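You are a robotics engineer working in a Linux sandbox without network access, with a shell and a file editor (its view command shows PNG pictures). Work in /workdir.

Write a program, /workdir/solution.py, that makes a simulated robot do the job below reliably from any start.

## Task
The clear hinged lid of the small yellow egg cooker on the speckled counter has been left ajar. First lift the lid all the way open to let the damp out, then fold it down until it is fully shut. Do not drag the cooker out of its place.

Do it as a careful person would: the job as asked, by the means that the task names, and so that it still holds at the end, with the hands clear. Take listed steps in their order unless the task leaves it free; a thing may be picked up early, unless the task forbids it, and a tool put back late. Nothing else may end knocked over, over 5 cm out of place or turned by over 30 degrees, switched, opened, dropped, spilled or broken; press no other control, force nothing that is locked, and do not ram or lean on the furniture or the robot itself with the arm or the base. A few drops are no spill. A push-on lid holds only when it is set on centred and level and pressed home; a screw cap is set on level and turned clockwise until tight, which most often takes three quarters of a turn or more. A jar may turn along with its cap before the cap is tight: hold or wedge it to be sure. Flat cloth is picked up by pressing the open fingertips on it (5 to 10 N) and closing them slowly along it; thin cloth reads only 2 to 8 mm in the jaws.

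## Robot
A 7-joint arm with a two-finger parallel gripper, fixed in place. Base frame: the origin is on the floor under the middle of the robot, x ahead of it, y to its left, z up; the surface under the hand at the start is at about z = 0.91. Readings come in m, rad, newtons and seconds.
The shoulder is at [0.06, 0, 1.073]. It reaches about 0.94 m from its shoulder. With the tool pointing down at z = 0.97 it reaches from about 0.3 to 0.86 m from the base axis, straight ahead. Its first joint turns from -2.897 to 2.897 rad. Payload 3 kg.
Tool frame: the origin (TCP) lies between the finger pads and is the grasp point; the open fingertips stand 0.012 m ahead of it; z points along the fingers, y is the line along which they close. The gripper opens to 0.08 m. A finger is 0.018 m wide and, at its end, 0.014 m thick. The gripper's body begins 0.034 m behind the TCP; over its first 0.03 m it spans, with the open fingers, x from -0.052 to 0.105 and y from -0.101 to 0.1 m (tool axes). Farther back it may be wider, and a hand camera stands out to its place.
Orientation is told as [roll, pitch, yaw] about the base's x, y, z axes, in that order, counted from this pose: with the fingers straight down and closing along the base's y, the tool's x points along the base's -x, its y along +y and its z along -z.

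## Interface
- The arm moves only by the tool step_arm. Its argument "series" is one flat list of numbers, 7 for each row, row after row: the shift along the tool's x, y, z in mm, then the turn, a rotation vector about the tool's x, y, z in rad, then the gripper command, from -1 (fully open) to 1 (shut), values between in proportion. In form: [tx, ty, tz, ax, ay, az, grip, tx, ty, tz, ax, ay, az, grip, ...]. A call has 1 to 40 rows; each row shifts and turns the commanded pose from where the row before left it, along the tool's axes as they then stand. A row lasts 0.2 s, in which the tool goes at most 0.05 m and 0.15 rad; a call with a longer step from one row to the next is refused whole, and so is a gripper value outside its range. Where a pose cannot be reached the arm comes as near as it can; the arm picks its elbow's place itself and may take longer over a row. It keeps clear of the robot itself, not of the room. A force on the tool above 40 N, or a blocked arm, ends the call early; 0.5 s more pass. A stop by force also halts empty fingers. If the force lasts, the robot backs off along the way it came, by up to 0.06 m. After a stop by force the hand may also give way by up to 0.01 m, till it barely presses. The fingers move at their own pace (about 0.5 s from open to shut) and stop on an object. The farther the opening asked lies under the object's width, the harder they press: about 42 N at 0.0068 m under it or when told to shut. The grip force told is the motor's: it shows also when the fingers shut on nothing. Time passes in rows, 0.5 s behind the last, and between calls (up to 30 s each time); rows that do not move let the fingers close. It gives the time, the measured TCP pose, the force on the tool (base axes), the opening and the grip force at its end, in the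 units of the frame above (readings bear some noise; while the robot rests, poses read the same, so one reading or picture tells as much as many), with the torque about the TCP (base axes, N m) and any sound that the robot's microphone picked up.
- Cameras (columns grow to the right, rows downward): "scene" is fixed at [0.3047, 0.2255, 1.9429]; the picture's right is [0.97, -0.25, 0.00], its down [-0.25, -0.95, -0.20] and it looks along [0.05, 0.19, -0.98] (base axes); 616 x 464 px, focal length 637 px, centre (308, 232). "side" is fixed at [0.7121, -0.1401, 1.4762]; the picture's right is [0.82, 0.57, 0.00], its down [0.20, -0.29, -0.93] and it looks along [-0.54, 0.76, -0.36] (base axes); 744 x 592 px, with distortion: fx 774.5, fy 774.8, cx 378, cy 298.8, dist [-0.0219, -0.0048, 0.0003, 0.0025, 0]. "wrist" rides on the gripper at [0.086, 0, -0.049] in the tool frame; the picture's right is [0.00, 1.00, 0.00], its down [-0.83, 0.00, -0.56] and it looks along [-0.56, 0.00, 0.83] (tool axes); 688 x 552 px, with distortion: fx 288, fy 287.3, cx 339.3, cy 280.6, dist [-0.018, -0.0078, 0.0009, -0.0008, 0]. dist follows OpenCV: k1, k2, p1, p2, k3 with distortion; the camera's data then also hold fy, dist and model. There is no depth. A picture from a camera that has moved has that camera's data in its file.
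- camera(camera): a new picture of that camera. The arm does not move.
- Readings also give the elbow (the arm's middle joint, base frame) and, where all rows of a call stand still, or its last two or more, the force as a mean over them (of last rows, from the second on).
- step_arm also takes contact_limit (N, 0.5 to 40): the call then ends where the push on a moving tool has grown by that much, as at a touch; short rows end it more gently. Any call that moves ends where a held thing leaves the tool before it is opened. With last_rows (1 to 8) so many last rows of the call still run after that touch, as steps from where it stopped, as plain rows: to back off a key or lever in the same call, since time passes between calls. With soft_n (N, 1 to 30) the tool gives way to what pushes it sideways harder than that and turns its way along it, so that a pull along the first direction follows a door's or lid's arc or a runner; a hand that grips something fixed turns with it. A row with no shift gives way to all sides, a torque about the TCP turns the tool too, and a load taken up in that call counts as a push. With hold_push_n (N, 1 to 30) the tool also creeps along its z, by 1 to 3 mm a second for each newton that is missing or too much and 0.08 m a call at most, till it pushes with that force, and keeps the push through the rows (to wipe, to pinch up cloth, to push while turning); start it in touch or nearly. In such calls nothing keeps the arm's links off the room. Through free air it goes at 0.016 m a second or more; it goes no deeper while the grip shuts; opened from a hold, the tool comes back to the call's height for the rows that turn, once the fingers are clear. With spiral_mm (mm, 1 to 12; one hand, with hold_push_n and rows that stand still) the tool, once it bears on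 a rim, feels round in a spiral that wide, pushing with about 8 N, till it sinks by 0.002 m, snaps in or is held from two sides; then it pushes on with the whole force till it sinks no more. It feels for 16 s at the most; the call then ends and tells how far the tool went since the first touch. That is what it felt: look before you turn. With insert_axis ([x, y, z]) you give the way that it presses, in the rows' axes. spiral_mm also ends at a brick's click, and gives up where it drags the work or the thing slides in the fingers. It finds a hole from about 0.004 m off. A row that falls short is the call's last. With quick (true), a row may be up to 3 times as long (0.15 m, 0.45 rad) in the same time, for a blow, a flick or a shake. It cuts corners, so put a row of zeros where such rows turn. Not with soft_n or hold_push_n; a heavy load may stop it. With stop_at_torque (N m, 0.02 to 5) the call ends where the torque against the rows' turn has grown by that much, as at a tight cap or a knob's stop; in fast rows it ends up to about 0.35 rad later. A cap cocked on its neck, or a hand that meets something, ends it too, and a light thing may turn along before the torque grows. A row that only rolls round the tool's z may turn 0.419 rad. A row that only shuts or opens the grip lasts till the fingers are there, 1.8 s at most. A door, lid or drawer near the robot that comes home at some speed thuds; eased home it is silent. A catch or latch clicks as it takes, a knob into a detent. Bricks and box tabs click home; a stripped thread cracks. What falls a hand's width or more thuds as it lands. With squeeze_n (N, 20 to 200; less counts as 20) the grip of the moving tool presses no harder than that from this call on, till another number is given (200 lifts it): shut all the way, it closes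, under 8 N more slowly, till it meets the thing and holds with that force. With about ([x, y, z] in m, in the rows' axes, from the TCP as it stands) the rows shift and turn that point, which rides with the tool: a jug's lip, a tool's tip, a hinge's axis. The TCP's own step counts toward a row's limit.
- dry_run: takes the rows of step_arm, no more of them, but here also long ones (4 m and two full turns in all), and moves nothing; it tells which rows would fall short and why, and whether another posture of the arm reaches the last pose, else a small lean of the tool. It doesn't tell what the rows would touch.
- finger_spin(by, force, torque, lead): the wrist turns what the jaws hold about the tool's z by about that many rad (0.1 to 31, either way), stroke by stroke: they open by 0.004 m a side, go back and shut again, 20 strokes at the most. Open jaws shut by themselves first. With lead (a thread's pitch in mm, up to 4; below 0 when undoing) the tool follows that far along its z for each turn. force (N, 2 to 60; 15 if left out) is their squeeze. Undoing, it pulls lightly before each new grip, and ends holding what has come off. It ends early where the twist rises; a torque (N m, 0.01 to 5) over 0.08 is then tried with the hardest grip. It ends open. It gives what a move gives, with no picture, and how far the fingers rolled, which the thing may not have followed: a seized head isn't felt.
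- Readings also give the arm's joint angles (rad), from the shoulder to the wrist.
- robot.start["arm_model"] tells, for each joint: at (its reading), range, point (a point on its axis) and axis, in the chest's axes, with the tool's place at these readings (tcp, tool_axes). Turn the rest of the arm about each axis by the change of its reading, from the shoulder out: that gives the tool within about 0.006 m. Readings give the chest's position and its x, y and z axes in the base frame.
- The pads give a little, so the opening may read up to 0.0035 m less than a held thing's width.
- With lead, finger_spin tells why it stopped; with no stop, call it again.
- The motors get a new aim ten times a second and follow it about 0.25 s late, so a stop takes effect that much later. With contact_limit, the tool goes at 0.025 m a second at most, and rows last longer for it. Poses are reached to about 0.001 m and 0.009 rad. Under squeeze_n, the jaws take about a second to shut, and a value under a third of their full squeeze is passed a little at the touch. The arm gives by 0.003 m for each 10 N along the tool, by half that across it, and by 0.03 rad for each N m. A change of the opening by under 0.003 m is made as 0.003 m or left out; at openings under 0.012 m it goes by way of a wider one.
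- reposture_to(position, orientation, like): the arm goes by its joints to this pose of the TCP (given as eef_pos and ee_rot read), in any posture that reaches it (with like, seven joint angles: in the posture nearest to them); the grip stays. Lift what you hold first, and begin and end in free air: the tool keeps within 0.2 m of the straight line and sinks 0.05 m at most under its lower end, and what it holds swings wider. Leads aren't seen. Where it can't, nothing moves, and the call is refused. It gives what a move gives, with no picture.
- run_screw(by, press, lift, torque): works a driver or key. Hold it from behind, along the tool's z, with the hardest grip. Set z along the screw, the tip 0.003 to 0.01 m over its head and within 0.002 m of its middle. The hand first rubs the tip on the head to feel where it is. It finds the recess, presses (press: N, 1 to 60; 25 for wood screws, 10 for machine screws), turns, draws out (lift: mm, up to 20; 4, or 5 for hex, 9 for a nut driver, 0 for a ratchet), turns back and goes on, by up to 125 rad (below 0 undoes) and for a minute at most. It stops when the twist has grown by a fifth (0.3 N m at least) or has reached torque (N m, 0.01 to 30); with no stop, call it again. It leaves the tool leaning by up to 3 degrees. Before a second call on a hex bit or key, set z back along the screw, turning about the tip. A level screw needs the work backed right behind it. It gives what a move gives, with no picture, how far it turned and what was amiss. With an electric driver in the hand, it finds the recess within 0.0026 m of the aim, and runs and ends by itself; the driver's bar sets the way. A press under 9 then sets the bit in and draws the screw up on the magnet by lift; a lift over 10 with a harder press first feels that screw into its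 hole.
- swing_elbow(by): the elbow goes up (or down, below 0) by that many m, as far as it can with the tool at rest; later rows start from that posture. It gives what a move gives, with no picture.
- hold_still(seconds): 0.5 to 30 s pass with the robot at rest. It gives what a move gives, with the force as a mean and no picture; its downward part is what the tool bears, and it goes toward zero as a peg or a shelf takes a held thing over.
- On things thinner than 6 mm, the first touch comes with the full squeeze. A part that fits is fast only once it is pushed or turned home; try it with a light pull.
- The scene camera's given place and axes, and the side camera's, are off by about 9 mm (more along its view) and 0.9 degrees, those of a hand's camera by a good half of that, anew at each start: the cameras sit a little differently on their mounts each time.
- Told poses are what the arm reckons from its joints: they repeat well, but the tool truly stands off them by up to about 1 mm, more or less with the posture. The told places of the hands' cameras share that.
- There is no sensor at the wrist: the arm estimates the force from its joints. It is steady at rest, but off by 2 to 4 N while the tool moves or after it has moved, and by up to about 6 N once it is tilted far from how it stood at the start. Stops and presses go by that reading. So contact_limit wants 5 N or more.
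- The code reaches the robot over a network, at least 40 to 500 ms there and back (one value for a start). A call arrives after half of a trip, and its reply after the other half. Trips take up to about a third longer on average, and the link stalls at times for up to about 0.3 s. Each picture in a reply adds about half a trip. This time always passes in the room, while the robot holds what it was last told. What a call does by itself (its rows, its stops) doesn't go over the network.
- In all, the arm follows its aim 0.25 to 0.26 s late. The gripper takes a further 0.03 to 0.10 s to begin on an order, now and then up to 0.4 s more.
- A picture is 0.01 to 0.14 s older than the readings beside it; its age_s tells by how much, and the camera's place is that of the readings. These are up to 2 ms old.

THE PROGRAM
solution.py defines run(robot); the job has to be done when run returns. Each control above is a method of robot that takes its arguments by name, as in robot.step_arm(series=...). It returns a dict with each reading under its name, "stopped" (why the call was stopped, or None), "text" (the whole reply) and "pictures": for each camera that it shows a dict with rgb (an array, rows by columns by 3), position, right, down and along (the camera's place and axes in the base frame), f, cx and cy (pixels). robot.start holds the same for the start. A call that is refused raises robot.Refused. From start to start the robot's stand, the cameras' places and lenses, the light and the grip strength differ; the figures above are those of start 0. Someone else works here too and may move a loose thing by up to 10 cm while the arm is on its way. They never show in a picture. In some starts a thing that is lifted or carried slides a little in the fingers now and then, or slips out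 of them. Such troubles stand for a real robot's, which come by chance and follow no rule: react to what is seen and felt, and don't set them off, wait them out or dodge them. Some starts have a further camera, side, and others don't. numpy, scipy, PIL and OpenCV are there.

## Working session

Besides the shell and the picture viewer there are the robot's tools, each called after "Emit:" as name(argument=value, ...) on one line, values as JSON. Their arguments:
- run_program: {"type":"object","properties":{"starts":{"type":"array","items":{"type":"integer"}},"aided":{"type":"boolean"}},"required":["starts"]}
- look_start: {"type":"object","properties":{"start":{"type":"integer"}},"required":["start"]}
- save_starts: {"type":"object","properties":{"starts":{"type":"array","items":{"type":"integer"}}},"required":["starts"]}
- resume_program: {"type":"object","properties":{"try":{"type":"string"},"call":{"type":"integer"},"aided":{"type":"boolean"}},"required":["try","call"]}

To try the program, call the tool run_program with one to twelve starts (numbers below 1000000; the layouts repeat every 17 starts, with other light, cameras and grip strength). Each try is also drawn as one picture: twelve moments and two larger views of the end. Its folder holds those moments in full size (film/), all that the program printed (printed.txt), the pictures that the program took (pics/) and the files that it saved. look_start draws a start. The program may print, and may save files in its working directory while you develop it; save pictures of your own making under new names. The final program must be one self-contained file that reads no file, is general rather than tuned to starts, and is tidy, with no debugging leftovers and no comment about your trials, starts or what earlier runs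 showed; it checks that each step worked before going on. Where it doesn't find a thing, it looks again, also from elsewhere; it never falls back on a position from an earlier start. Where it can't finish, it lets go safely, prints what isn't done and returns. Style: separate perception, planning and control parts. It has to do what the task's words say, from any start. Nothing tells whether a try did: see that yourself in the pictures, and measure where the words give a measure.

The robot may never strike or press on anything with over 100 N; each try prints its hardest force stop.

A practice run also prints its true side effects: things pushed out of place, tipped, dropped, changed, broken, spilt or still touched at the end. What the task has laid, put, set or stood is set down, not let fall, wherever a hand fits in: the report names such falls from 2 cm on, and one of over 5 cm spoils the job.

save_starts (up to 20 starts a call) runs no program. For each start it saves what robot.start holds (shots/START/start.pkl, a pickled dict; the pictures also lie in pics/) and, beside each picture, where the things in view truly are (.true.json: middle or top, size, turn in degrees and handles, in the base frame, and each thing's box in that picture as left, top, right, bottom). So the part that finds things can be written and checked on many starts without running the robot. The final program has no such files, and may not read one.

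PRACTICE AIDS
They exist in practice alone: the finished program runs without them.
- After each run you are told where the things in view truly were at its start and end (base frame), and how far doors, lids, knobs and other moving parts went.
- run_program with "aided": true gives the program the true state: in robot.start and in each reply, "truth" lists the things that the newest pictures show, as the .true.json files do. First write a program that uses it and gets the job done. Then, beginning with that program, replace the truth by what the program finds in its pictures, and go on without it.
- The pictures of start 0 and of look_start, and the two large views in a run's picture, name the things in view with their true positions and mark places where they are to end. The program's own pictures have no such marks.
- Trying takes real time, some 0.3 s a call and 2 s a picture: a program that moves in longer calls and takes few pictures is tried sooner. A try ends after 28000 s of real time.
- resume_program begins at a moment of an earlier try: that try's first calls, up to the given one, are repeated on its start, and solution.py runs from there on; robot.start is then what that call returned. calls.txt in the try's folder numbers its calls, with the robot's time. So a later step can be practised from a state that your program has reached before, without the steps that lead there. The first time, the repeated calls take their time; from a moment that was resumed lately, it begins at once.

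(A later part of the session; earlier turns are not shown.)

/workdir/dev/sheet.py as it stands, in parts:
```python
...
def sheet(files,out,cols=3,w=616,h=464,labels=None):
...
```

View /workdir/dev/scene_a.png

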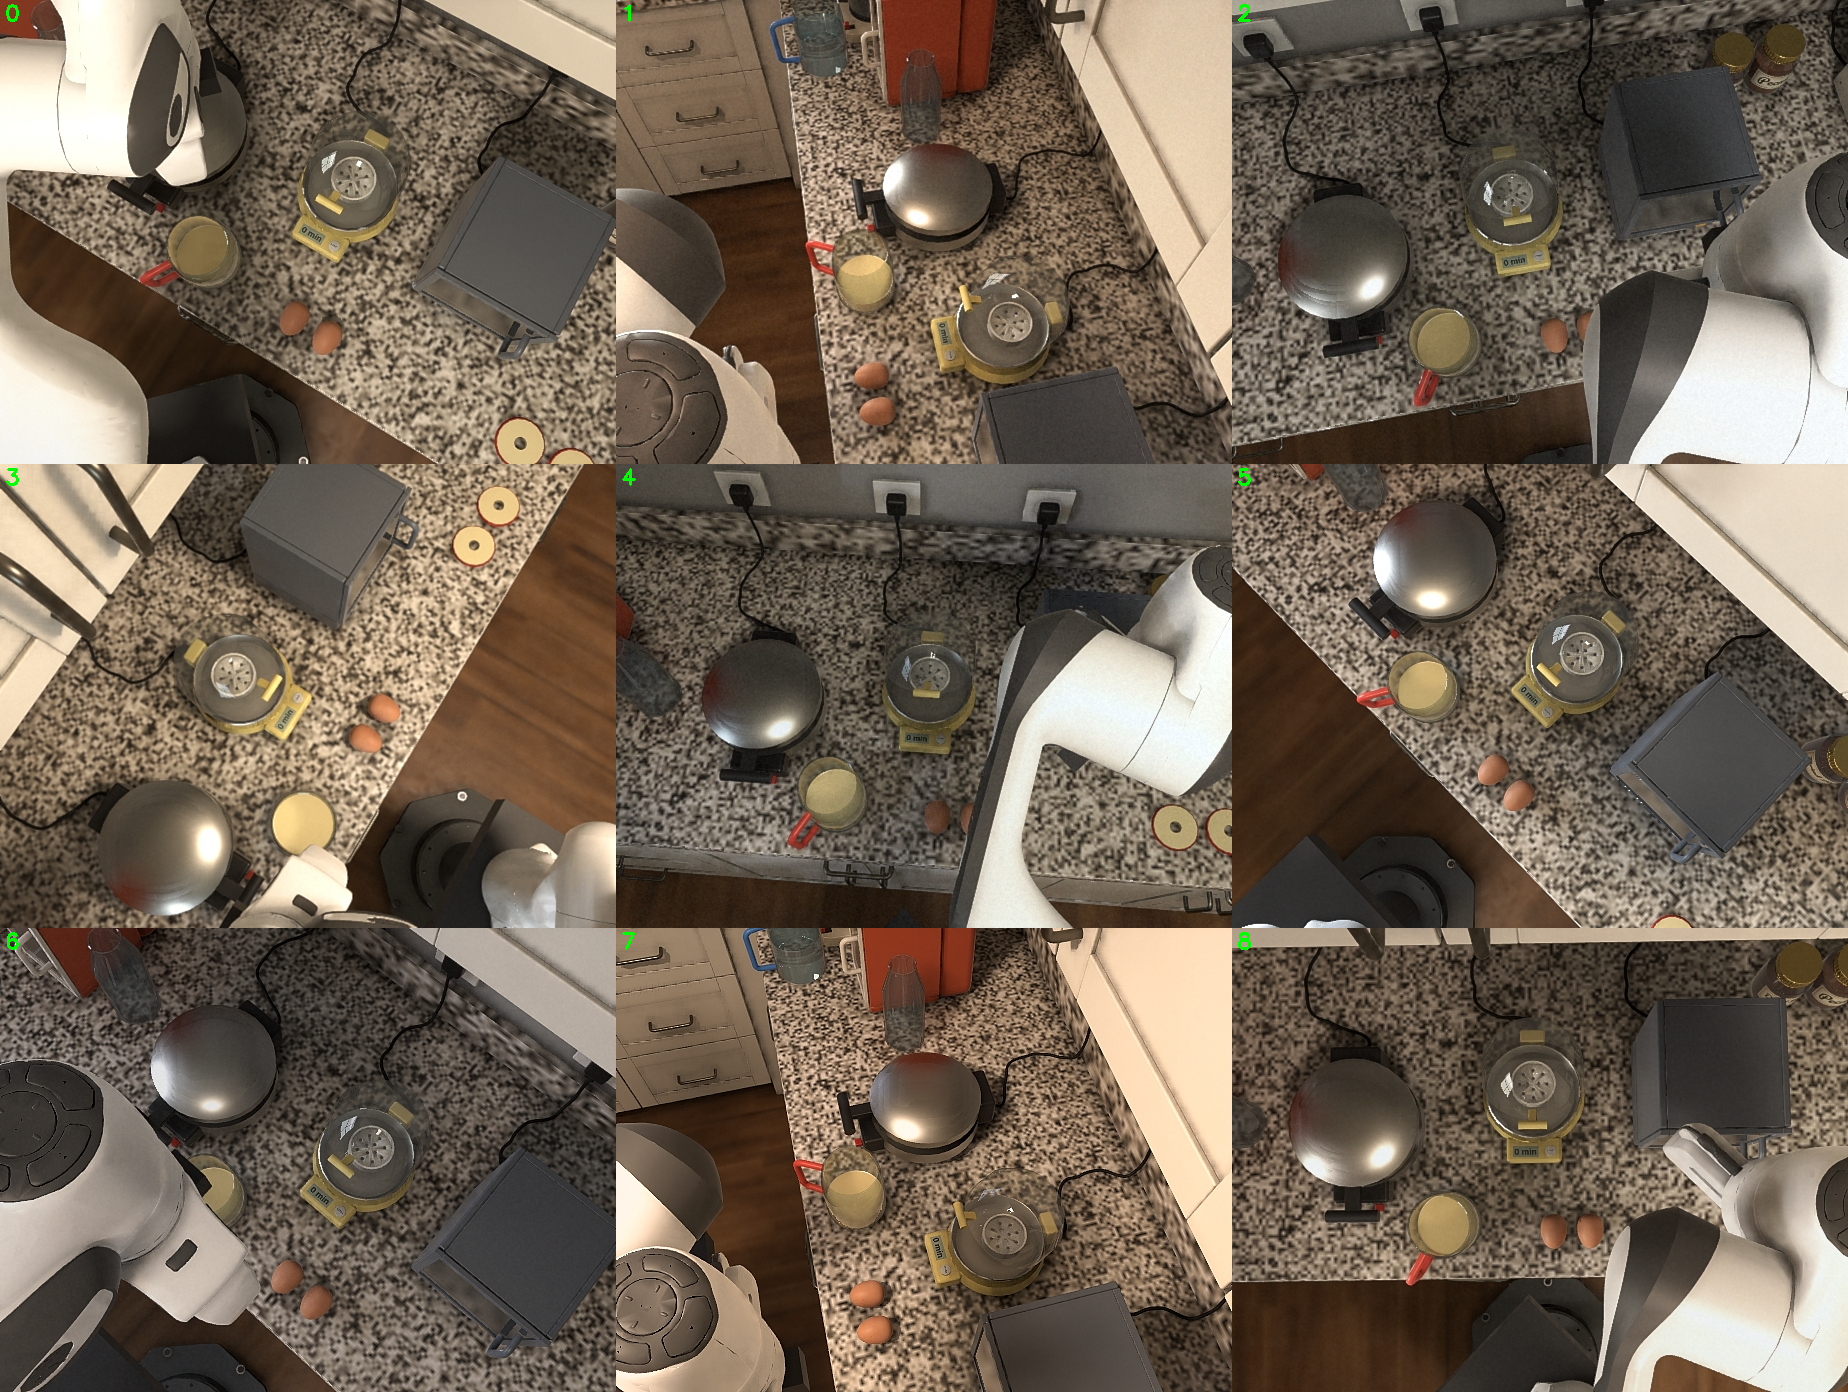

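View /workdir/dev/side_a.png

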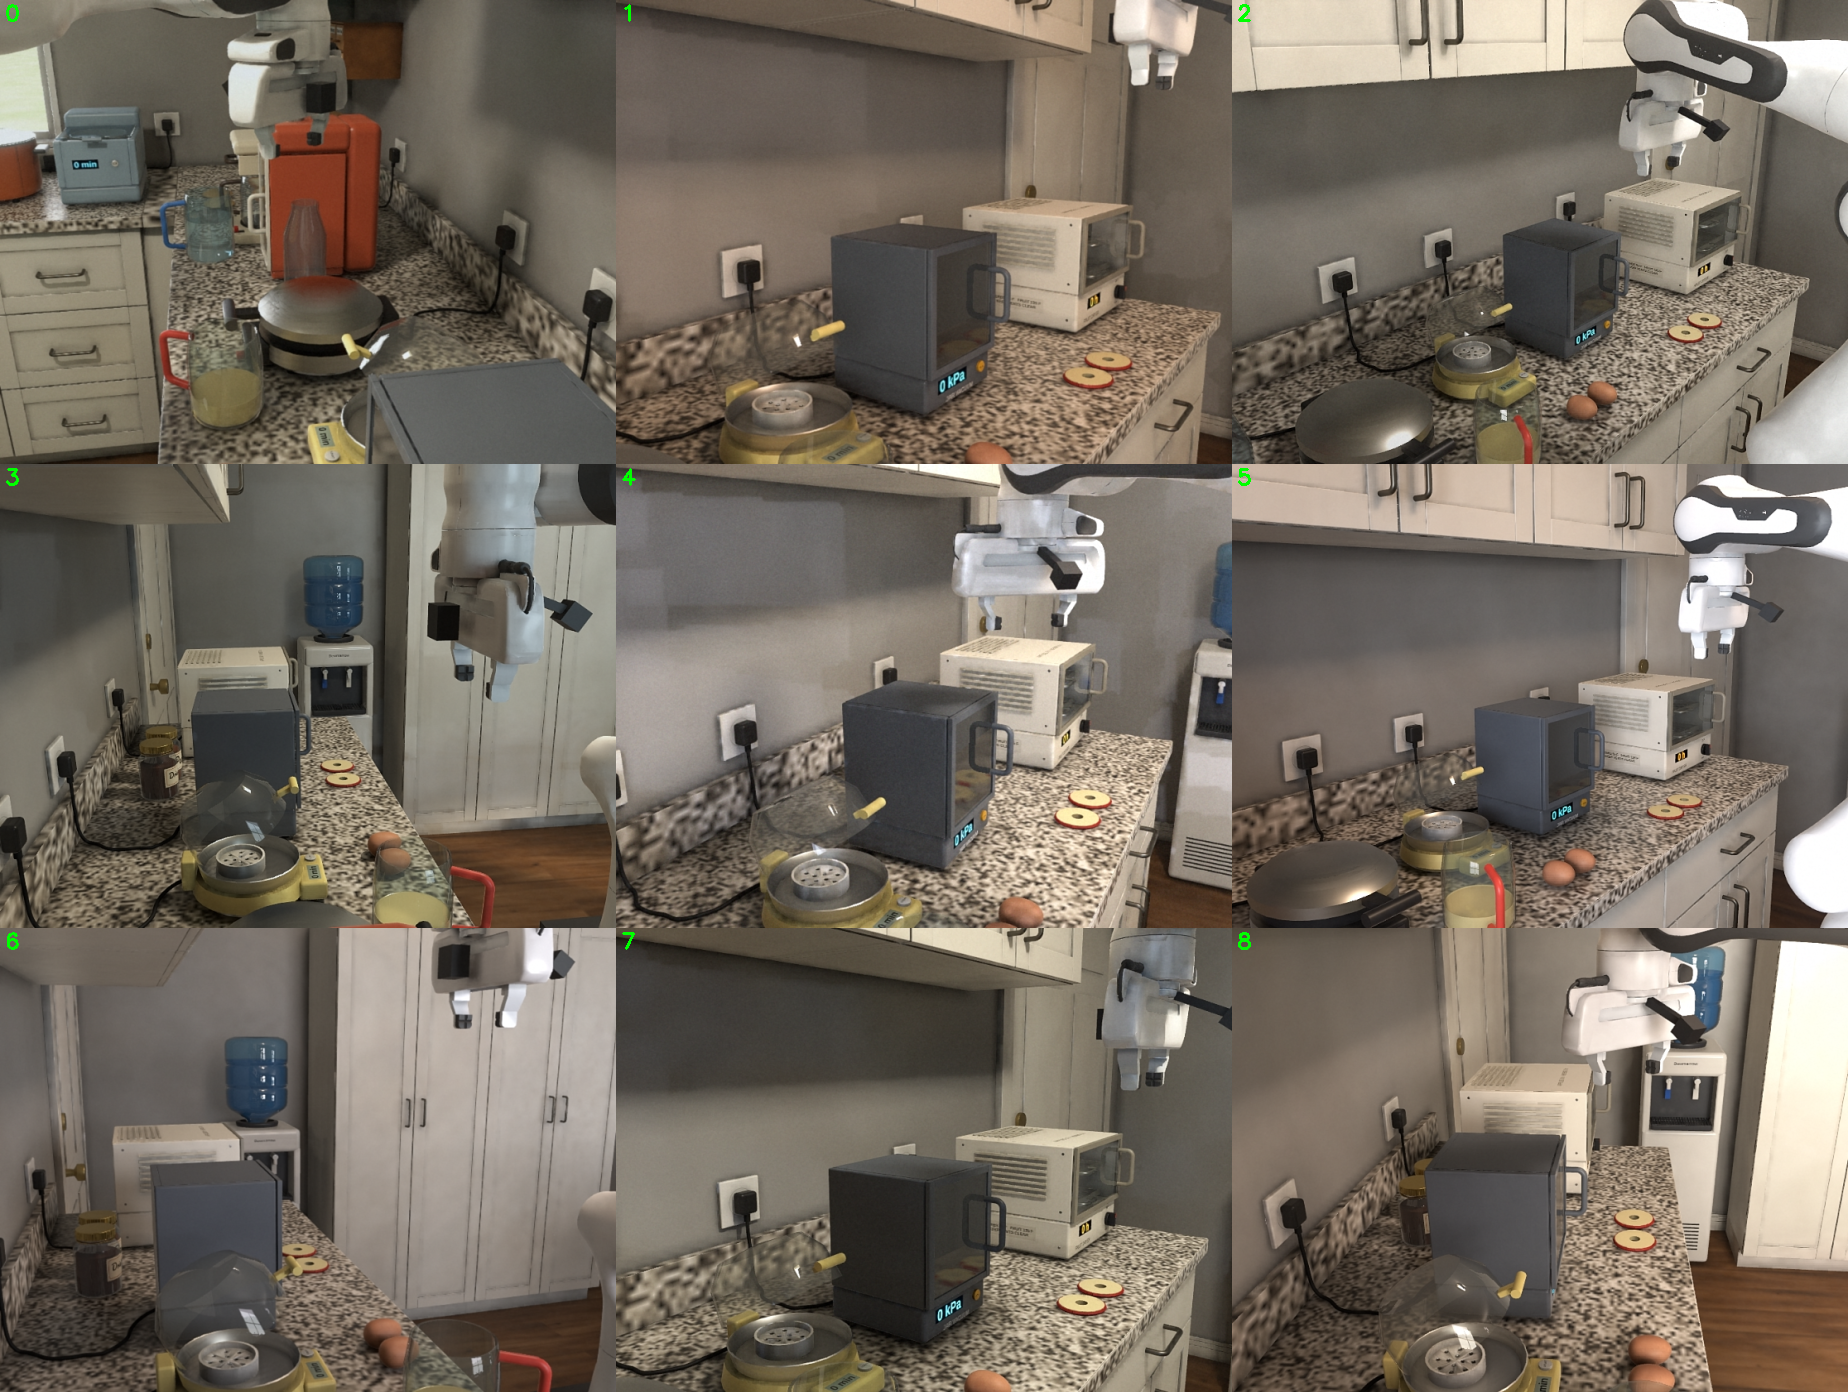

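View /workdir/dev/wrist_a.png

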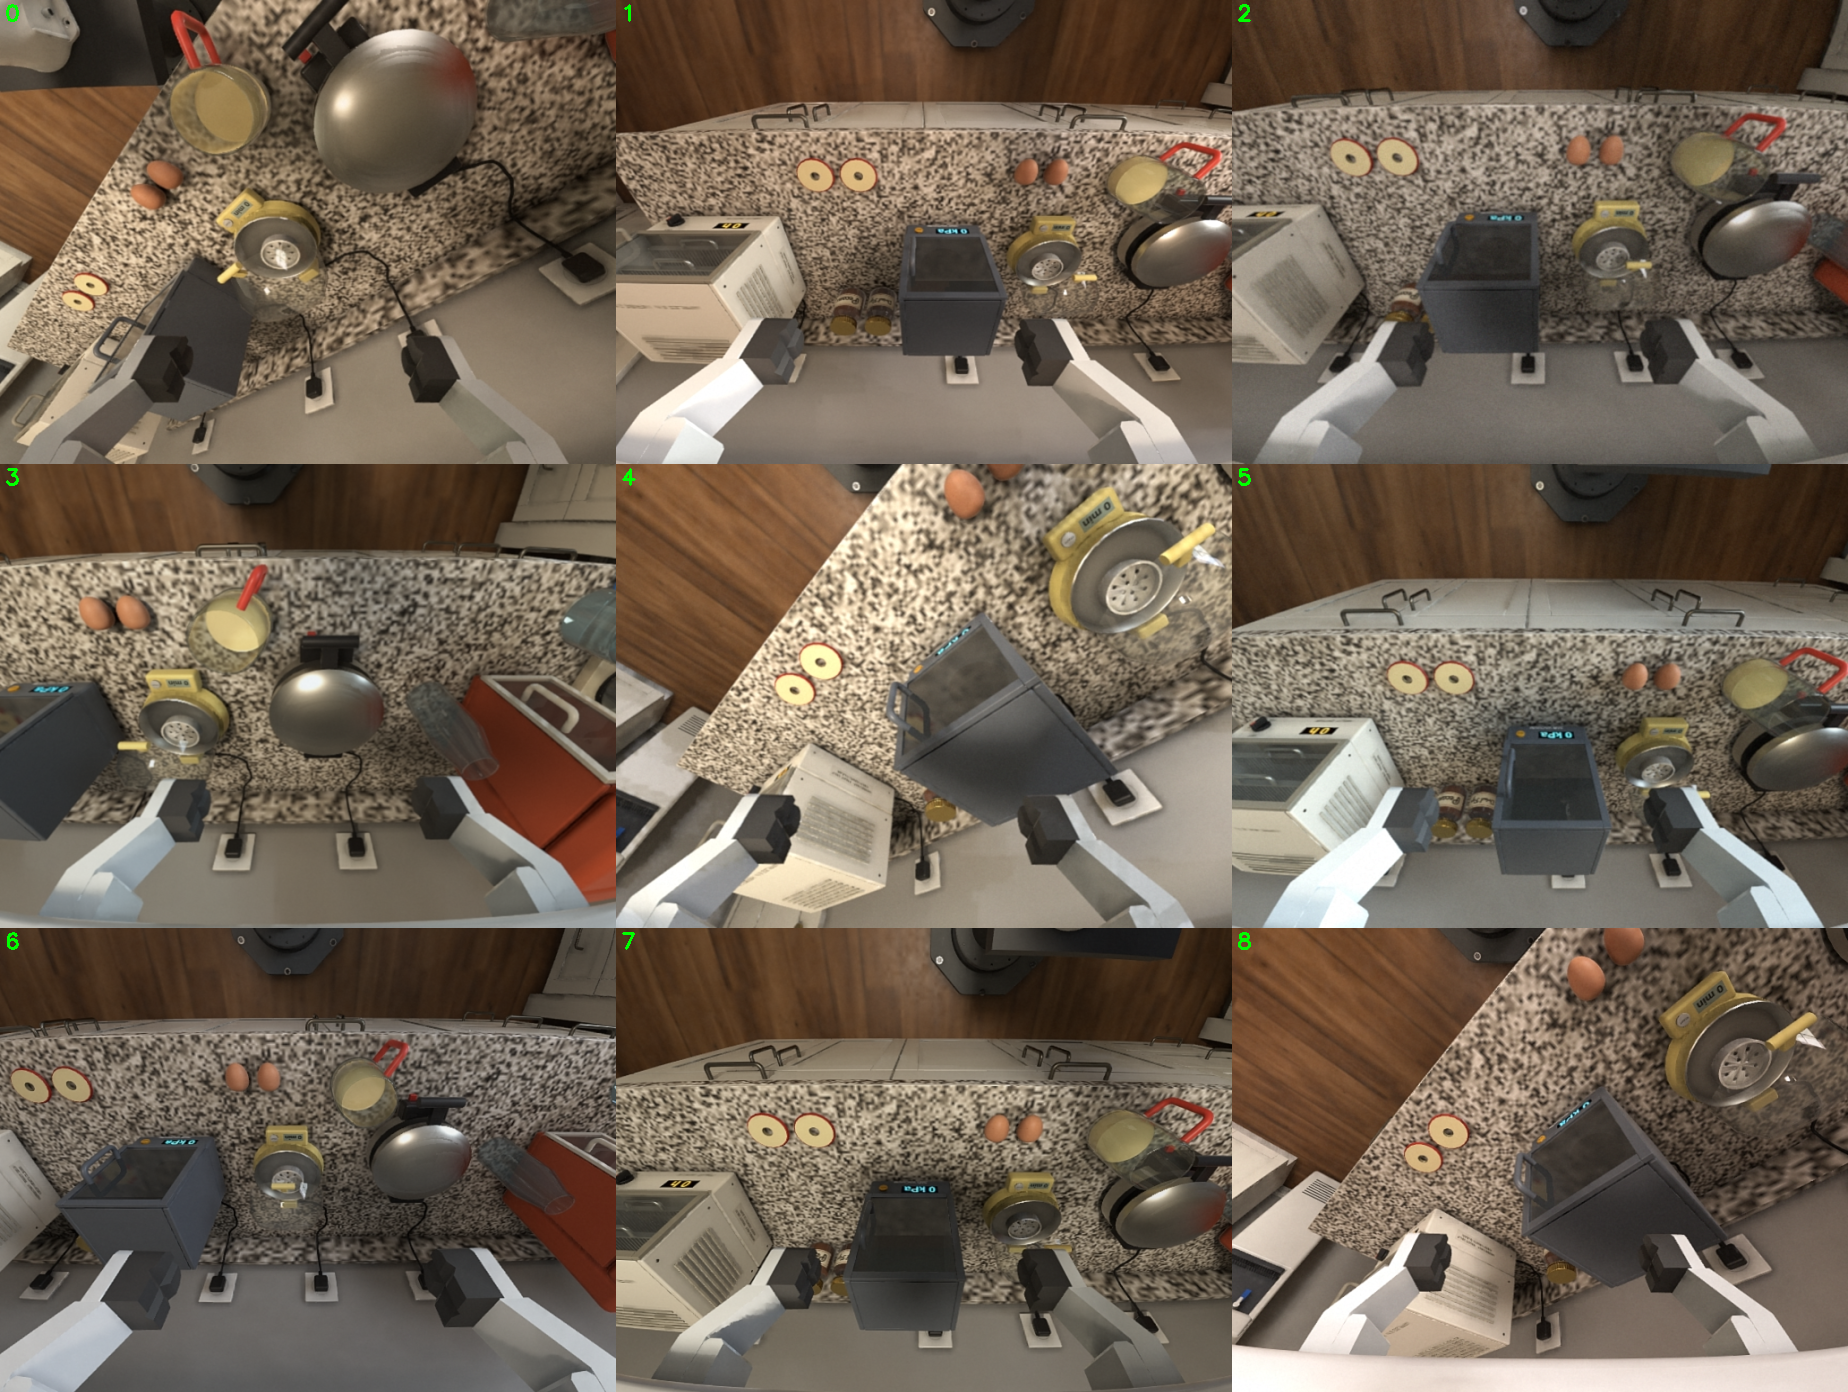

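```bash
cd /workdir; cat > dev/geo.py <<'E'
import pickle,json,numpy as np,cv2
def load(i):
    s=pickle.load(open(f'/workdir/shots/{i}/start.pkl','rb'))
    T={}
    for c in s['pictures']:
        for o in json.load(open(f'/workdir/shots/{i}/pics/000_{c}.true.json'))['things']: T[o['name']]=o
    return s,T
def frame(T):
    l=T['egg cooker lid']; a=np.array(l['axis'],float);a/=np.linalg.norm(a)
    f=np.cross(a,[0,0,1]); o=np.array(l['pivot'])*[1,1,0]
    return o,np.c_[f,a,[0,0,1]]
def ray(p,uv):
    K=np.array([[p['f'],0,p['cx']],[0,p.get('fy',p['f']),p['cy']],[0,0,1]])
    x=cv2.undistortPoints(np.array([[uv]],float),K,np.array(p.get('dist',np.zeros(5)),float))[0,0]
    d=x[0]*np.array(p['right'])+x[1]*np.array(p['down'])+np.array(p['along'])
    return np.array(p['position']),d/np.linalg.norm(d)
def tri(rs):
    A=sum(np.eye(3)-np.outer(d,d) for o,d in rs);b=sum((np.eye(3)-np.outer(d,d))@o for o,d in rs)
    X=np.linalg.solve(A,b);return X,[np.linalg.norm(np.cross(X-o,d)) for o,d in rs]
E
python3 -c "
from dev.geo import *
np.set_printoptions(precision=3,suppress=True)
def R(i,c,uv):
    s,T=load(i);p=s['pictures'][c];h,w=p['rgb'].shape[:2]
    o,d=ray(p,(uv[0]*w/616,uv[1]*h/464));O,F=frame(T)
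    return F.T@(o-O),F.T@d
print('cab corner',tri([R(1,'side',(474,52)),R(3,'side',(228,58)),R(7,'side',(464,54))]))
print('socket',tri([R(1,'side',(126,268)),R(3,'side',(56,300)),R(4,'scene',(281,34)),R(2,'scene',(198,12))]))
print('grey top corner',tri([R(1,'side',(314,250)),R(3,'side',(296,250)),R(8,'scene',(432,218)),R(0,'scene',(441,270))]))
for i,c,uv in [(2,'side',(0,90)),(5,'side',(0,55)),(5,'side',(400,90))]:
    o,d=R(i,c,uv);print(o,d,[o+d*(x-o[0])/d[0] for x in (-0.1,-0.05,0)])
for i in (0,1,2,3,4,9,13,14):
    s,T=load(i);O,F=frame(T)
    print(i)
    for n,o in T.items():
        if i==0 or n in('egg','batter jug') or n not in T0: print('  ',n,F.T@(np.array(o.get('centre',o.get('top')))-O),o.get('size'),o.get('yaw'))
    if i==0:T0=dict(T)
    T0.update(T)
"
python3 -c "
from dev.sheet import *
a=cv2.imread('shots/3/pics/000_side.png')[370:590,190:430]
b=cv2.imread('shots/8/pics/000_side.png')[390:592,170:420]
c=cv2.imread('shots/4/pics/000_wrist.png')[10:230,450:688]
sheet([a,b,c],'dev/z.png',w=600,h=540)
"
```

```text
cab corner (array([-0.072, -0.935,  1.507]), [np.float64(0.008773842295613513), np.float64(0.008096517131535709), np.float64(0.004407451210684289)])
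socket (array([0.109, 0.042, 1.164]), [np.float64(0.11247724776138583), np.float64(0.038130495302981196), np.float64(0.03201592359299549), np.float64(0.05389984607912832)])
grey top corner (array([-0.181, -0.162,  1.162]), [np.float64(0.006297235815782468), np.float64(0.009130754648830059), np.float64(0.013254829212583542), np.float64(0.014371523752545412)])
[-0.865  0.737  1.566] [ 0.91  -0.408 -0.077] [array([-0.1  ,  0.394,  1.501]), array([-0.05 ,  0.371,  1.497]), array([0.   , 0.349, 1.493])]
[-0.893  0.75   1.409] [ 0.884 -0.457  0.095] [array([-0.1  ,  0.34 ,  1.494]), array([-0.05 ,  0.314,  1.5  ]), array([0.   , 0.288, 1.505])]
[-0.893  0.75   1.409] [ 0.495 -0.868  0.049] [array([-0.1  , -0.642,  1.487]), array([-0.05 , -0.73 ,  1.492]), array([ 0.   , -0.817,  1.497])]
0
   egg cooker lid [-0.055 -0.     1.066] None None
   waffle iron lid [-0.144  0.28   1.001] None None
   batter jug [-0.322  0.153  0.975] [0.157, 0.104, 0.13] -165.0
   waffle iron [-0.14   0.28   0.951] [0.2, 0.247, 0.082] -45.0
   waffle iron switch [-0.271  0.255  0.931] None None
   egg cooker start button [-0.182 -0.027  0.948] None None
   egg cooker [-0.095  0.001  0.945] [0.17, 0.21, 0.07] -45.0
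   egg [-0.314 -0.03   0.931] [0.056, 0.043, 0.042] -135.0
   soda flask [-0.128  0.49   1.012] [0.082, 0.078, 0.205] -45.0
1
   jar sealer door [-0.179 -0.255  1.066] None None
2
   egg [-0.313 -0.09   0.931] [0.056, 0.043, 0.042] -180.0
3
   batter jug [-0.321  0.153  0.975] [0.157, 0.104, 0.13] 150.0
4
   jar sealer [-0.088 -0.25   1.035] [0.17, 0.17, 0.25] -45.0
   jar sealer seal button [-0.175 -0.305  0.947] None None
   egg [-0.314 -0.03   0.931] [0.056, 0.043, 0.042] -135.0
   apple ring [-0.298 -0.43   0.914] [0.072, 0.068, 0.008] 135.0
9
   egg [-0.313 -0.03   0.931] [0.056, 0.043, 0.042] -180.0
13
   egg [-0.313 -0.03   0.931] [0.056, 0.043, 0.042] -180.0
14
   batter jug [-0.321  0.153  0.975] [0.157, 0.104, 0.13] 150.0
   egg [-0.313 -0.03   0.931] [0.056, 0.043, 0.042] -180.0
```

View /workdir/dev/z.png

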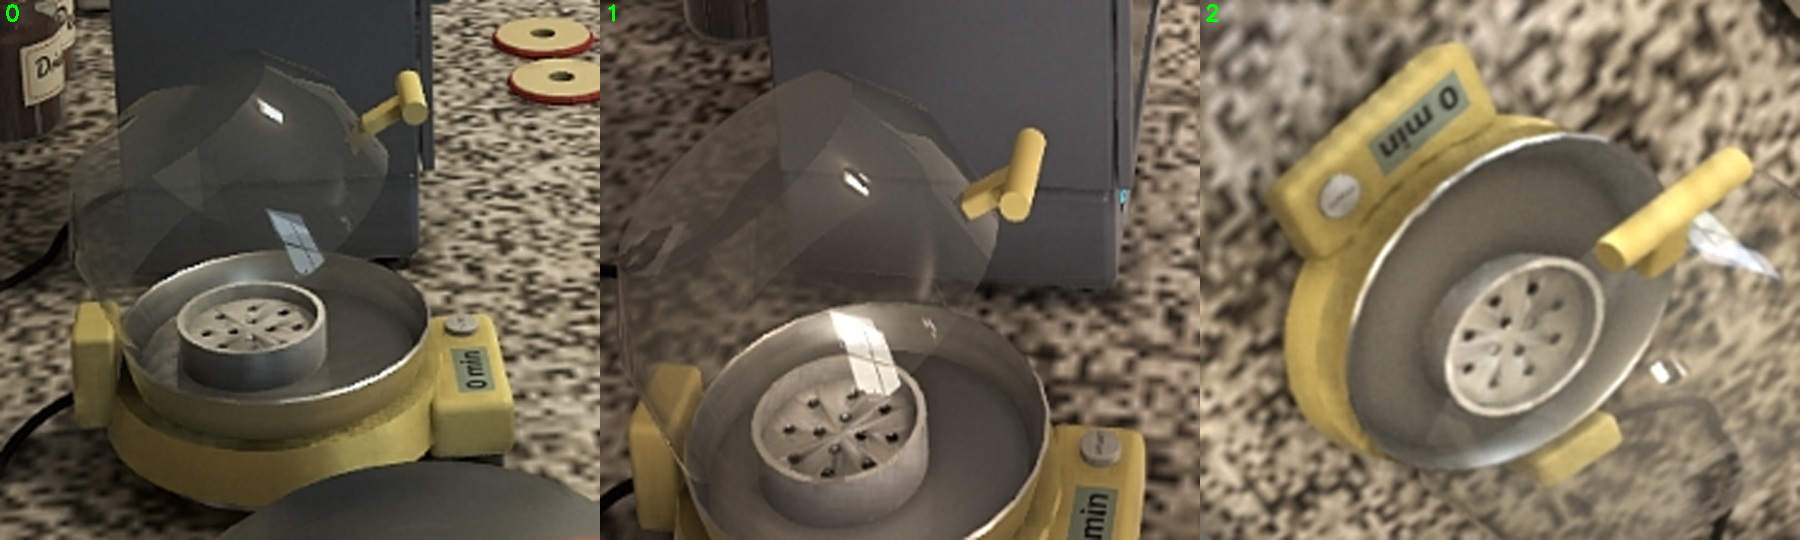

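```bash
cd /workdir; cat > dev/base.py <<'E'
import numpy as np, pickle
from scipy.spatial.transform import Rotation as Rot
np.set_printoptions(precision=4,suppress=True,linewidth=200)
R0=np.diag([-1.,1,-1])
def pose(r): return np.array(r['eef_pos'],float), Rot.from_euler('xyz',r['ee_rot']).as_matrix()@R0
class Arm:
    def __init__(s,robot): s.robot=robot; s.r=robot.start; s.g=-1
    def path(s,poses,step=0.03,turn=0.12,hold=0,**kw):
        p,R=pose(s.r); rows=[]
        for q,Q in poses:
            rv=Rot.from_matrix(R.T@Q).as_rotvec(); n=max(1,int(np.ceil(max(np.linalg.norm(q-p)/step,np.linalg.norm(rv)/turn))))
            d=(q-p)/n
            for i in range(n):
                rows.append([*(R.T@d*1000),*(rv/n),s.g]); R=R@Rot.from_rotvec(rv/n).as_matrix()
            p=q
        rows+=[[0]*6+[s.g]]*hold
        for i in range(0,len(rows),40):
            s.r=s.robot.step_arm(series=[float(x) for r in rows[i:i+40] for x in r],**kw)
            if s.r['stopped']: print('STOP',s.r['stopped']);break
        return s.r
def thing(r,n):
    t=r.get('truth') or []
    if isinstance(t,dict): t=t['things']
    for o in t:
        if o['name']==n: return o
E
cat dev/base.py > solution.py; cat >> solution.py <<'E'
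def run(robot):
    A=Arm(robot)
    l=thing(robot.start,'egg cooker lid'); a=np.array(l['axis'],float);a/=np.linalg.norm(a)
    f=np.cross(a,[0,0,1]);F=np.c_[f,a,[0,0,1]];O=np.array(l['pivot'])
    def P(x,y,z,pitch=0,yaw=0,roll=0): return O+F@[x,y,z], F@Rot.from_euler('xyz',[roll,-pitch,yaw],degrees=True).as_matrix()@R0
    for v in [P(-.24,0,.25,0),P(-.2,.09,.2,0,-35),P(-.2,-.07,.22,0,35),P(-.19,0,.16,0)]:
        r=A.path([v]); print(pose(r)[0]-v[0],list(r['pictures']))
        if 'wrist' not in r['pictures']: robot.camera(camera='wrist')
    print(r['text'])
    def H(d,back=0):
        t=np.radians(d+5); p=15+30*d/105
        return P(-.1917*np.cos(t)-back*np.sin(np.radians(p)),0,.1917*np.sin(t)+back*np.cos(np.radians(p)),p)
    def log(tag,tp):
        r=A.r;l=thing(r,'egg cooker lid')
        print(tag,'t',r['t'],'err',F.T@(pose(r)[0]-tp[0])*1000,'F',F.T@r['wrist_force'],'M',F.T@r['moment'],r['opening'],r['grip_force'],l and (l['now'],l['pivot'],l['axis']),[x for x in r['text'].split('\n') if 'sound' in x or 'hear' in x])
    A.path([H(30,.05)]);log('pre',H(30,.05))
    A.path([H(30)],step=.01);log('at',H(30))
    A.g=1;A.path([H(30)],hold=6,squeeze_n=20);log('grip',H(30))
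    cur=30
    for d in [45,60,75,90,100,103,105,107,109,100,75,50,25,10,4,2,0,-1,-2]:
        A.path([H(x) for x in np.linspace(cur,d,int(abs(d-cur)/3)+2)[1:]]);cur=d;log(d,H(d))
    print(A.r['text'])
    A.g=-1;A.path([H(0)],hold=4);log('rel',H(0))
    A.path([H(0,.12)]);log('up',H(0,.12))
E
```

```text
(no output)
```

Emit:
run_program(starts=[2], aided=true)

```text
start 2: the program ran to its end; ended at 51 s after 32 calls; force stops 0; side effects: none; picture: runs/002_start2/film.png
truly, at the start (base frame, m): egg cooker lid middle [0.713, 0.02, 1.066], turned to 30.0 degrees (shut 0.0, open 105.0); jar sealer door middle [0.589, -0.235, 1.066], turned to 0.0 degrees (shut 0.0, open 110.0); egg middle [0.455, -0.07, 0.931], turned -180.0 degrees
truly, at the end (base frame, m): egg cooker lid middle [0.677, 0.018, 1.026], turned to -0.0 degrees (shut 0.0, open 105.0); egg cooker start button middle [0.586, -0.007, 0.948], slid to -0.0 (shut 0.0, open 0.003); egg middle [0.455, -0.01, 0.931], turned -180.0 degrees; egg cooker middle [0.673, 0.018, 0.945], turned -91.0 degrees; egg middle [0.455, -0.07, 0.931], turned -180.0 degrees; batter jug middle [0.447, 0.173, 0.975], turned 150.0 degrees; jar sealer door middle [0.589, -0.235, 1.066], turned to 0.0 degrees (shut 0.0, open 110.0); jar sealer middle [0.68, -0.23, 1.035], turned -90.0 degrees; waffle iron lid middle [0.625, 0.3, 1.001], turned to -0.0 degrees (shut 0.0, open 100.0); waffle iron switch middle [0.498, 0.275, 0.931], slid to -0.0 (shut 0.0, open 0.012); waffle iron middle [0.629, 0.3, 0.951], turned -90.0 degrees; jar sealer seal button middle [0.593, -0.285, 0.947], slid to -0.0 (shut 0.0, open 0.003); appliance counter middle drawer middle [0.613, 0.127, 0.77], slid to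 0.0 (shut 0.0, open 0.421); egg cooker cord middle [0.893, 0.085, 0.936]; jar sealer cord middle [0.891, -0.174, 0.936]; egg cooker plug middle [0.988, 0.1, 1.07], turned -90.0 degrees
truly, parts that move: egg cooker lid turns from 0 (shut) to 105 (open) degrees: 30 at the start, -0 to 105 on the way, -0 at the end; jar sealer door turns from 0 (shut) to 110 (open) degrees: 0 at the start, 0 to 0 on the way, 0 at the end; egg cooker start button slides from 0 (shut) to 3 (open) mm: -0 at the start, -0 to -0 on the way, -0 at the end; waffle iron lid turns from 0 (shut) to 100 (open) degrees: -0 at the start, -0 to -0 on the way, -0 at the end; waffle iron switch slides from 0 (shut) to 12 (open) mm: -0 at the start, -0 to -0 on the way, -0 at the end; jar sealer seal button slides from 0 (shut) to 3 (open) mm: -0 at the start, -0 to -0 on the way, -0 at the end; appliance counter middle drawer slides from 0 (shut) to 421 (open) mm: 0 at the start, 0 to 0 on the way, 0 at the end
514 19.5 (103.9, [0.771, 0.02, 0.978], [0.0, 1.0, 0.0]) []
107 t 29.5 err [-0.7121 -0.7     0.2589] F [-2.3  1.9 -0.2] M [-0.26 -0.19 -0.61] 0.0511 19.7 (105.0, [0.771, 0.019, 0.978], [0.0, 1.0, 0.0]) []
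109 t 30.5 err [0.2286 0.1    0.2733] F [-3.   0.7 -1. ] M [-0.03 -0.15 -0.08] 0.0511 20.2 (105.0, [0.774, 0.02, 0.977], [0.0, 1.0, 0.0]) []
100 t 32.0 err [ 0.5844  0.2    -0.368 ] F [ 2.5  0.1 -0.7] M [ 0.25 -0.08 -0.05] 0.0511 19.1 (98.9, [0.771, 0.02, 0.978], [-0.01, 1.0, 0.0]) []
75 t 34.6 err [ 0.7884  0.3    -0.9876] F [ 3.1  1.3 -3.2] M [ 0.08 -0.09 -0.24] 0.0511 19.6 (74.2, [0.771, 0.02, 0.979], [-0.01, 1.0, 0.0]) []
50 t 37.2 err [-0.0454  0.5    -0.3314] F [ 1.  -0.1 -1.6] M [-0.04 -0.03 -0.11] 0.0511 19.6 (50.1, [0.77, 0.021, 0.981], [-0.01, 1.0, -0.01]) []
25 t 39.8 err [-0.1829 -0.4     0.15  ] F [ 4.9  0.1 -0.4] M [ 0.08  0.19 -0.31] 0.0511 19.7 (25.7, [0.768, 0.017, 0.982], [0.01, 1.0, 0.0]) []
10 t 41.8 err [0.268  0.4    0.4844] F [ 5.4 -0.1  0.8] M [ 0.03  0.09 -0.33] 0.0511 19.7 (10.9, [0.768, 0.016, 0.981], [0.02, 1.0, 0.0]) []
4 t 43.1 err [0.8399 0.2    0.6115] F [5.1 0.5 0.7] M [-0.06  0.08 -0.03] 0.0511 19.4 (4.6, [0.769, 0.017, 0.979], [0.02, 1.0, 0.0]) []
2 t 44.1 err [-0.9289  0.4     0.2376] F [4.5 2.5 0.9] M [-0.09  0.03 -0.19] 0.0511 19.0 (2.8, [0.767, 0.016, 0.981], [0.02, 1.0, 0.0]) []
0 t 45.1 err [ 0.4705  0.4    -0.6078] F [4.4 2.6 0.8] M [ 0.01 -0.08 -0.08] 0.0511 19.5 (0.2, [0.768, 0.016, 0.978], [0.02, 1.0, 0.0]) ['heard: thud']
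-1 t 46.1 err [-0.067   0.4     1.6277] F [2.9 4.8 4.6] M [-0.01 -0.06  0.11] 0.0511 18.9 (-0.0, [0.768, 0.016, 0.979], [0.03, 1.0, 0.0]) []
-2 t 47.0 err [-0.6627  0.5     4.3672] F [-1.8  5.3 13.8] M [ 0.1  -0.09  0.11] 0.0511 19.0 (-0.0, [0.767, 0.016, 0.98], [0.02, 1.0, 0.0]) []
t: 47.0
eef_pos: [0.5759, 0.0205, 0.9924]
ee_rot: [-0.003, -0.264, -0.002]
wrist_force: [-1.8, 5.3, 13.8]
moment: [0.1, -0.09, 0.11]
opening: 0.0511
grip_force: 19.0
joint angles: [-0.173, -0.084, 0.215, 2.475, 0.007, 0.485, 0.04]
elbow: [0.116, 0.0079, 1.3951]
joints allow a turn about the tool's z of: [2.094, -3.665]
chest position: [-0.0005, 0.0001, 1.073]
chest axes: [[1.0, 0.0, 0.0003], [0.0, 1.0, -0.0001], [-0.0003, 0.0001, 1.0]]
rel t 48.8 err [ 0.5705 -0.4    -2.5078] F [0.2 5.2 8.2] M [-0.27 -0.23 -0.05] 0.0801 0.1 (-0.0, [0.768, 0.016, 0.978], [0.02, 1.0, 0.0]) []
up t 50.6 err [ 0.4288 -2.1    -4.4189] F [ 0.1  0.9 -1. ] M [ 0.06 -0.1  -0.11] 0.0801 0.1 (-0.0, [0.768, 0.016, 0.978], [0.02, 1.0, 0.0]) []
```

View /workdir/runs/002_start2/film.png

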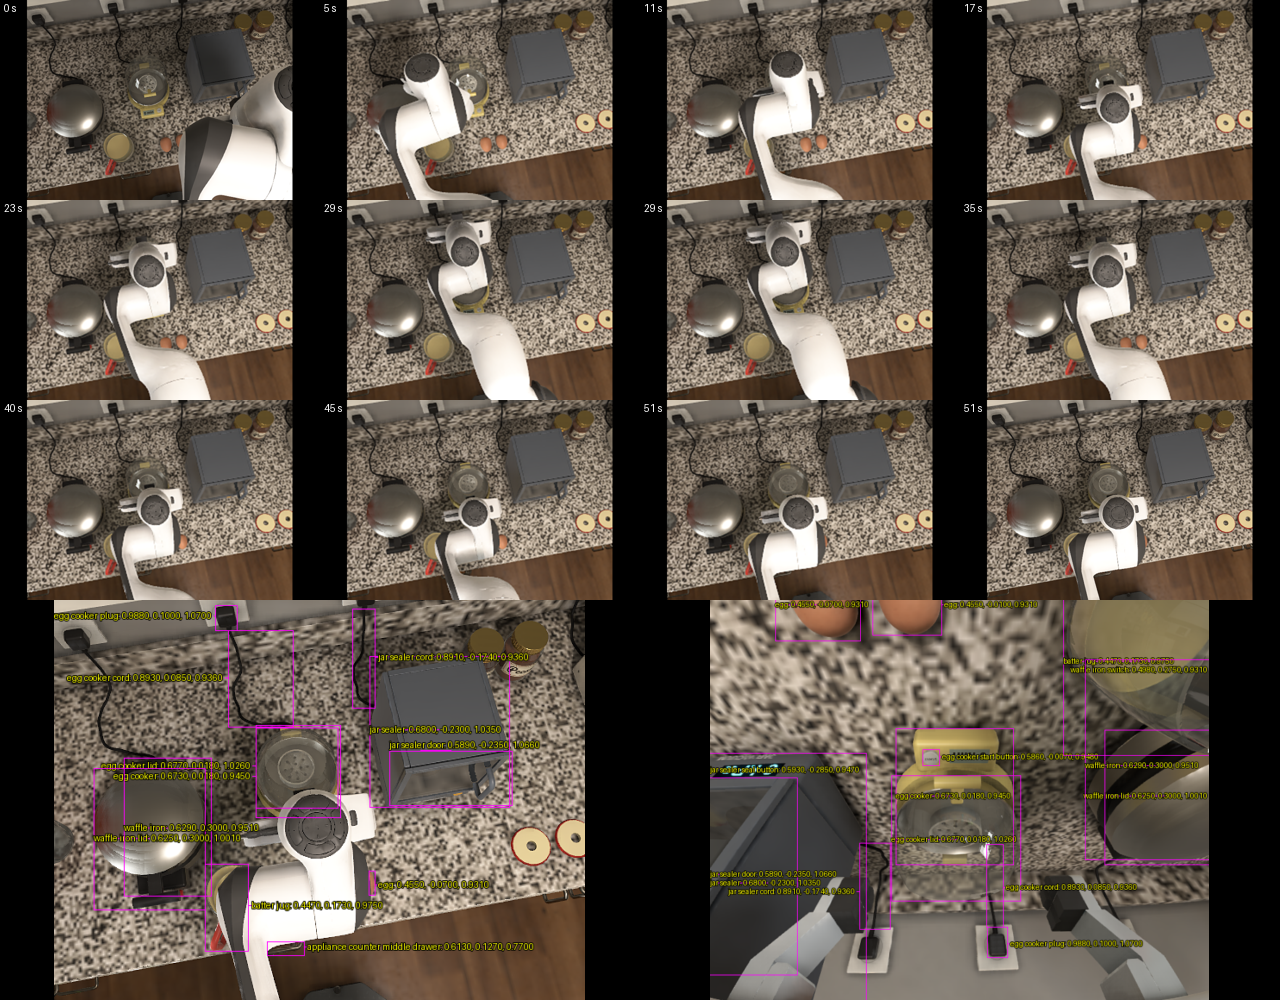

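```bash
cd /workdir/runs; ls . 002_start2 002_start2/film; ls 002_start2/pics | head -20; head -30 002_start2/printed.txt; head -8 002_start2/calls.txt | cut -c1-200
```

```text
.:
002_start2

002_start2:
calls.txt
film
film.png
pics
printed.txt
solution.py

002_start2/film:
00_0s.png
01_5s.png
02_11s.png
03_17s.png
04_23s.png
05_29s.png
06_29s.png
07_35s.png
08_40s.png
09_45s.png
10_51s.png
11_51s.png
000_scene.json
000_scene.png
000_side.json
000_side.png
000_wrist.json
000_wrist.png
002_wrist.json
002_wrist.png
004_wrist.json
004_wrist.png
007_wrist.json
007_wrist.png
010_wrist.json
010_wrist.png
[-0.0003  0.0002  0.0003] []
[ 0.0003  0.0003 -0.0004] []
[-0.0008 -0.0011 -0.0017] []
[0.0006 0.0003 0.0006] []
t: 10.7
eef_pos: [0.5786, 0.0203, 1.1386]
ee_rot: [-0.002, -0.001, -0.007]
wrist_force: [-0.5, 0.6, 1.4]
moment: [-0.09, 0.02, 0.08]
opening: 0.0801
grip_force: 0.1
joint angles: [-0.162, -0.131, 0.192, 2.042, 0.024, 1.227, 0.028]
elbow: [0.1011, 0.0089, 1.397]
joints allow a turn about the tool's z of: [2.094, -3.665]
chest position: [-0.0002, -0.0, 1.073]
chest axes: [[1.0, 0.0, 0.0], [0.0, 1.0, 0.0], [0.0, 0.0, 1.0]]
pre t 12.8 err [-0.074  -0.1     0.1173] F [-0.6  1.1 -0.7] M [-0.09 -0.07 -0.22] 0.0801 0.0 (30.0, [0.768, 0.02, 0.978], [0.0, 1.0, 0.0]) []
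at t 14.7 err [-0.1686 -0.7    -0.2546] F [0.7 0.8 1.6] M [ 0.    0.07 -0.01] 0.0801 0.0 (30.0, [0.768, 0.02, 0.978], [0.0, 1.0, 0.0]) []
grip t 16.9 err [-0.1686  0.3    -0.3546] F [-0.1  0.2  0.9] M [-0.03 -0.07 -0.08] 0.0514 20.4 (29.9, [0.768, 0.02, 0.978], [0.0, 1.0, 0.0]) []
45 t 18.9 err [ 0.1224  0.1    -0.0507] F [-2.   0.7 -0.8] M [ 0.01 -0.25 -0.36] 0.0514 19.9 (45.1, [0.768, 0.02, 0.978], [0.0, 1.0, 0.0]) []
60 t 20.9 err [ 0.7159 -0.1    -0.5392] F [ 0.   1.4 -3.3] M [-0.1  -0.22 -0.22] 0.0514 19.4 (60.1, [0.768, 0.019, 0.978], [0.0, 1.0, 0.0]) []
75 t 22.8 err [-0.1116  0.2     0.9124] F [-0.3  0.8 -4.4] M [ 0.04 -0.21 -0.17] 0.0514 19.6 (75.9, [0.767, 0.02, 0.98], [0.0, 1.0, 0.0]) []
90 t 24.8 err [-0.2078  0.3     0.2295] F [-0.3  1.6 -4.6] M [ 0.01 -0.03 -0.32] 0.0514 20.3 (90.4, [0.768, 0.02, 0.979], [0.0, 1.0, 0.0]) []
100 t 26.4 err [ 0.2844 -0.2    -0.368 ] F [-1.3  0.5 -4.1] M [-0.15 -0.06 -0.33] 0.0514 20.5 (100.0, [0.768, 0.02, 0.978], [0.0, 1.0, 0.0]) []
103 t 27.6 err [-0.0386  0.6     0.5825] F [ 0.1  0.5 -2.7] M [ 0.15 -0.09 -0.11] 0.0514 19.9 (102.3, [0.77, 0.02, 0.979], [0.0, 1.0, 0.0]) []
105 t 28.5 err [-0.0653 -0.1     0.0609] F [-1.2  2.  -2. ] M [-0.1  -0.29 -0.14] 0.0514 19.5 (103.9, [0.771, 0.02, 0.978], [0.0, 1.0, 0.0]) []
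107 t 29.5 err [-0.7121 -0.7     0.2589] F [-2.3  1.9 -0.2] M [-0.26 -0.19 -0.61] 0.0511 19.7 (105.0, [0.771, 0.019, 0.978], [0.0, 1.0, 0.0]) []
109 t 30.5 err [0.2286 0.1    0.2733] F [-3.   0.7 -1. ] M [-0.03 -0.15 -0.08] 0.0511 20.2 (105.0, [0.774, 0.02, 0.977], [0.0, 1.0, 0.0]) []
100 t 32.0 err [ 0.5844  0.2    -0.368 ] F [ 2.5  0.1 -0.7] M [ 0.25 -0.08 -0.05] 0.0511 19.1 (98.9, [0.771, 0.02, 0.978], [-0.01, 1.0, 0.0]) []
75 t 34.6 err [ 0.7884  0.3    -0.9876] F [ 3.1  1.3 -3.2] M [ 0.08 -0.09 -0.24] 0.0511 19.6 (74.2, [0.771, 0.02, 0.979], [-0.01, 1.0, 0.0]) []
1 2.5 s step_arm
2 2.8 s camera
3 4.9 s step_arm
4 5.2 s camera
5 8.3 s step_arm
6 8.6 s camera
7 10.7 s step_arm
8 11.0 s camera
```

```bash
cd /workdir; python3 -c "
from dev.sheet import *
sheet([f'runs/002_start2/pics/{n}_wrist.png' for n in ['002','004','007','010']],'dev/z.png',cols=2,w=894,h=718)
"; cat runs/002_start2/pics/010_wrist.json
```

```text
{"position": [0.4936, 0.0218, 1.1877], "right": [0.0028, 1.0, -0.0013], "down": [0.8259, -0.0016, 0.5637], "along": [0.5637, -0.0027, -0.8259], "f": 288.0, "cx": 339.3, "cy": 280.6, "fy": 287.3, "dist": [-0.018, -0.0078, 0.0009, -0.0008, 0], "model": "radial", "age_s": 0.094}
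```

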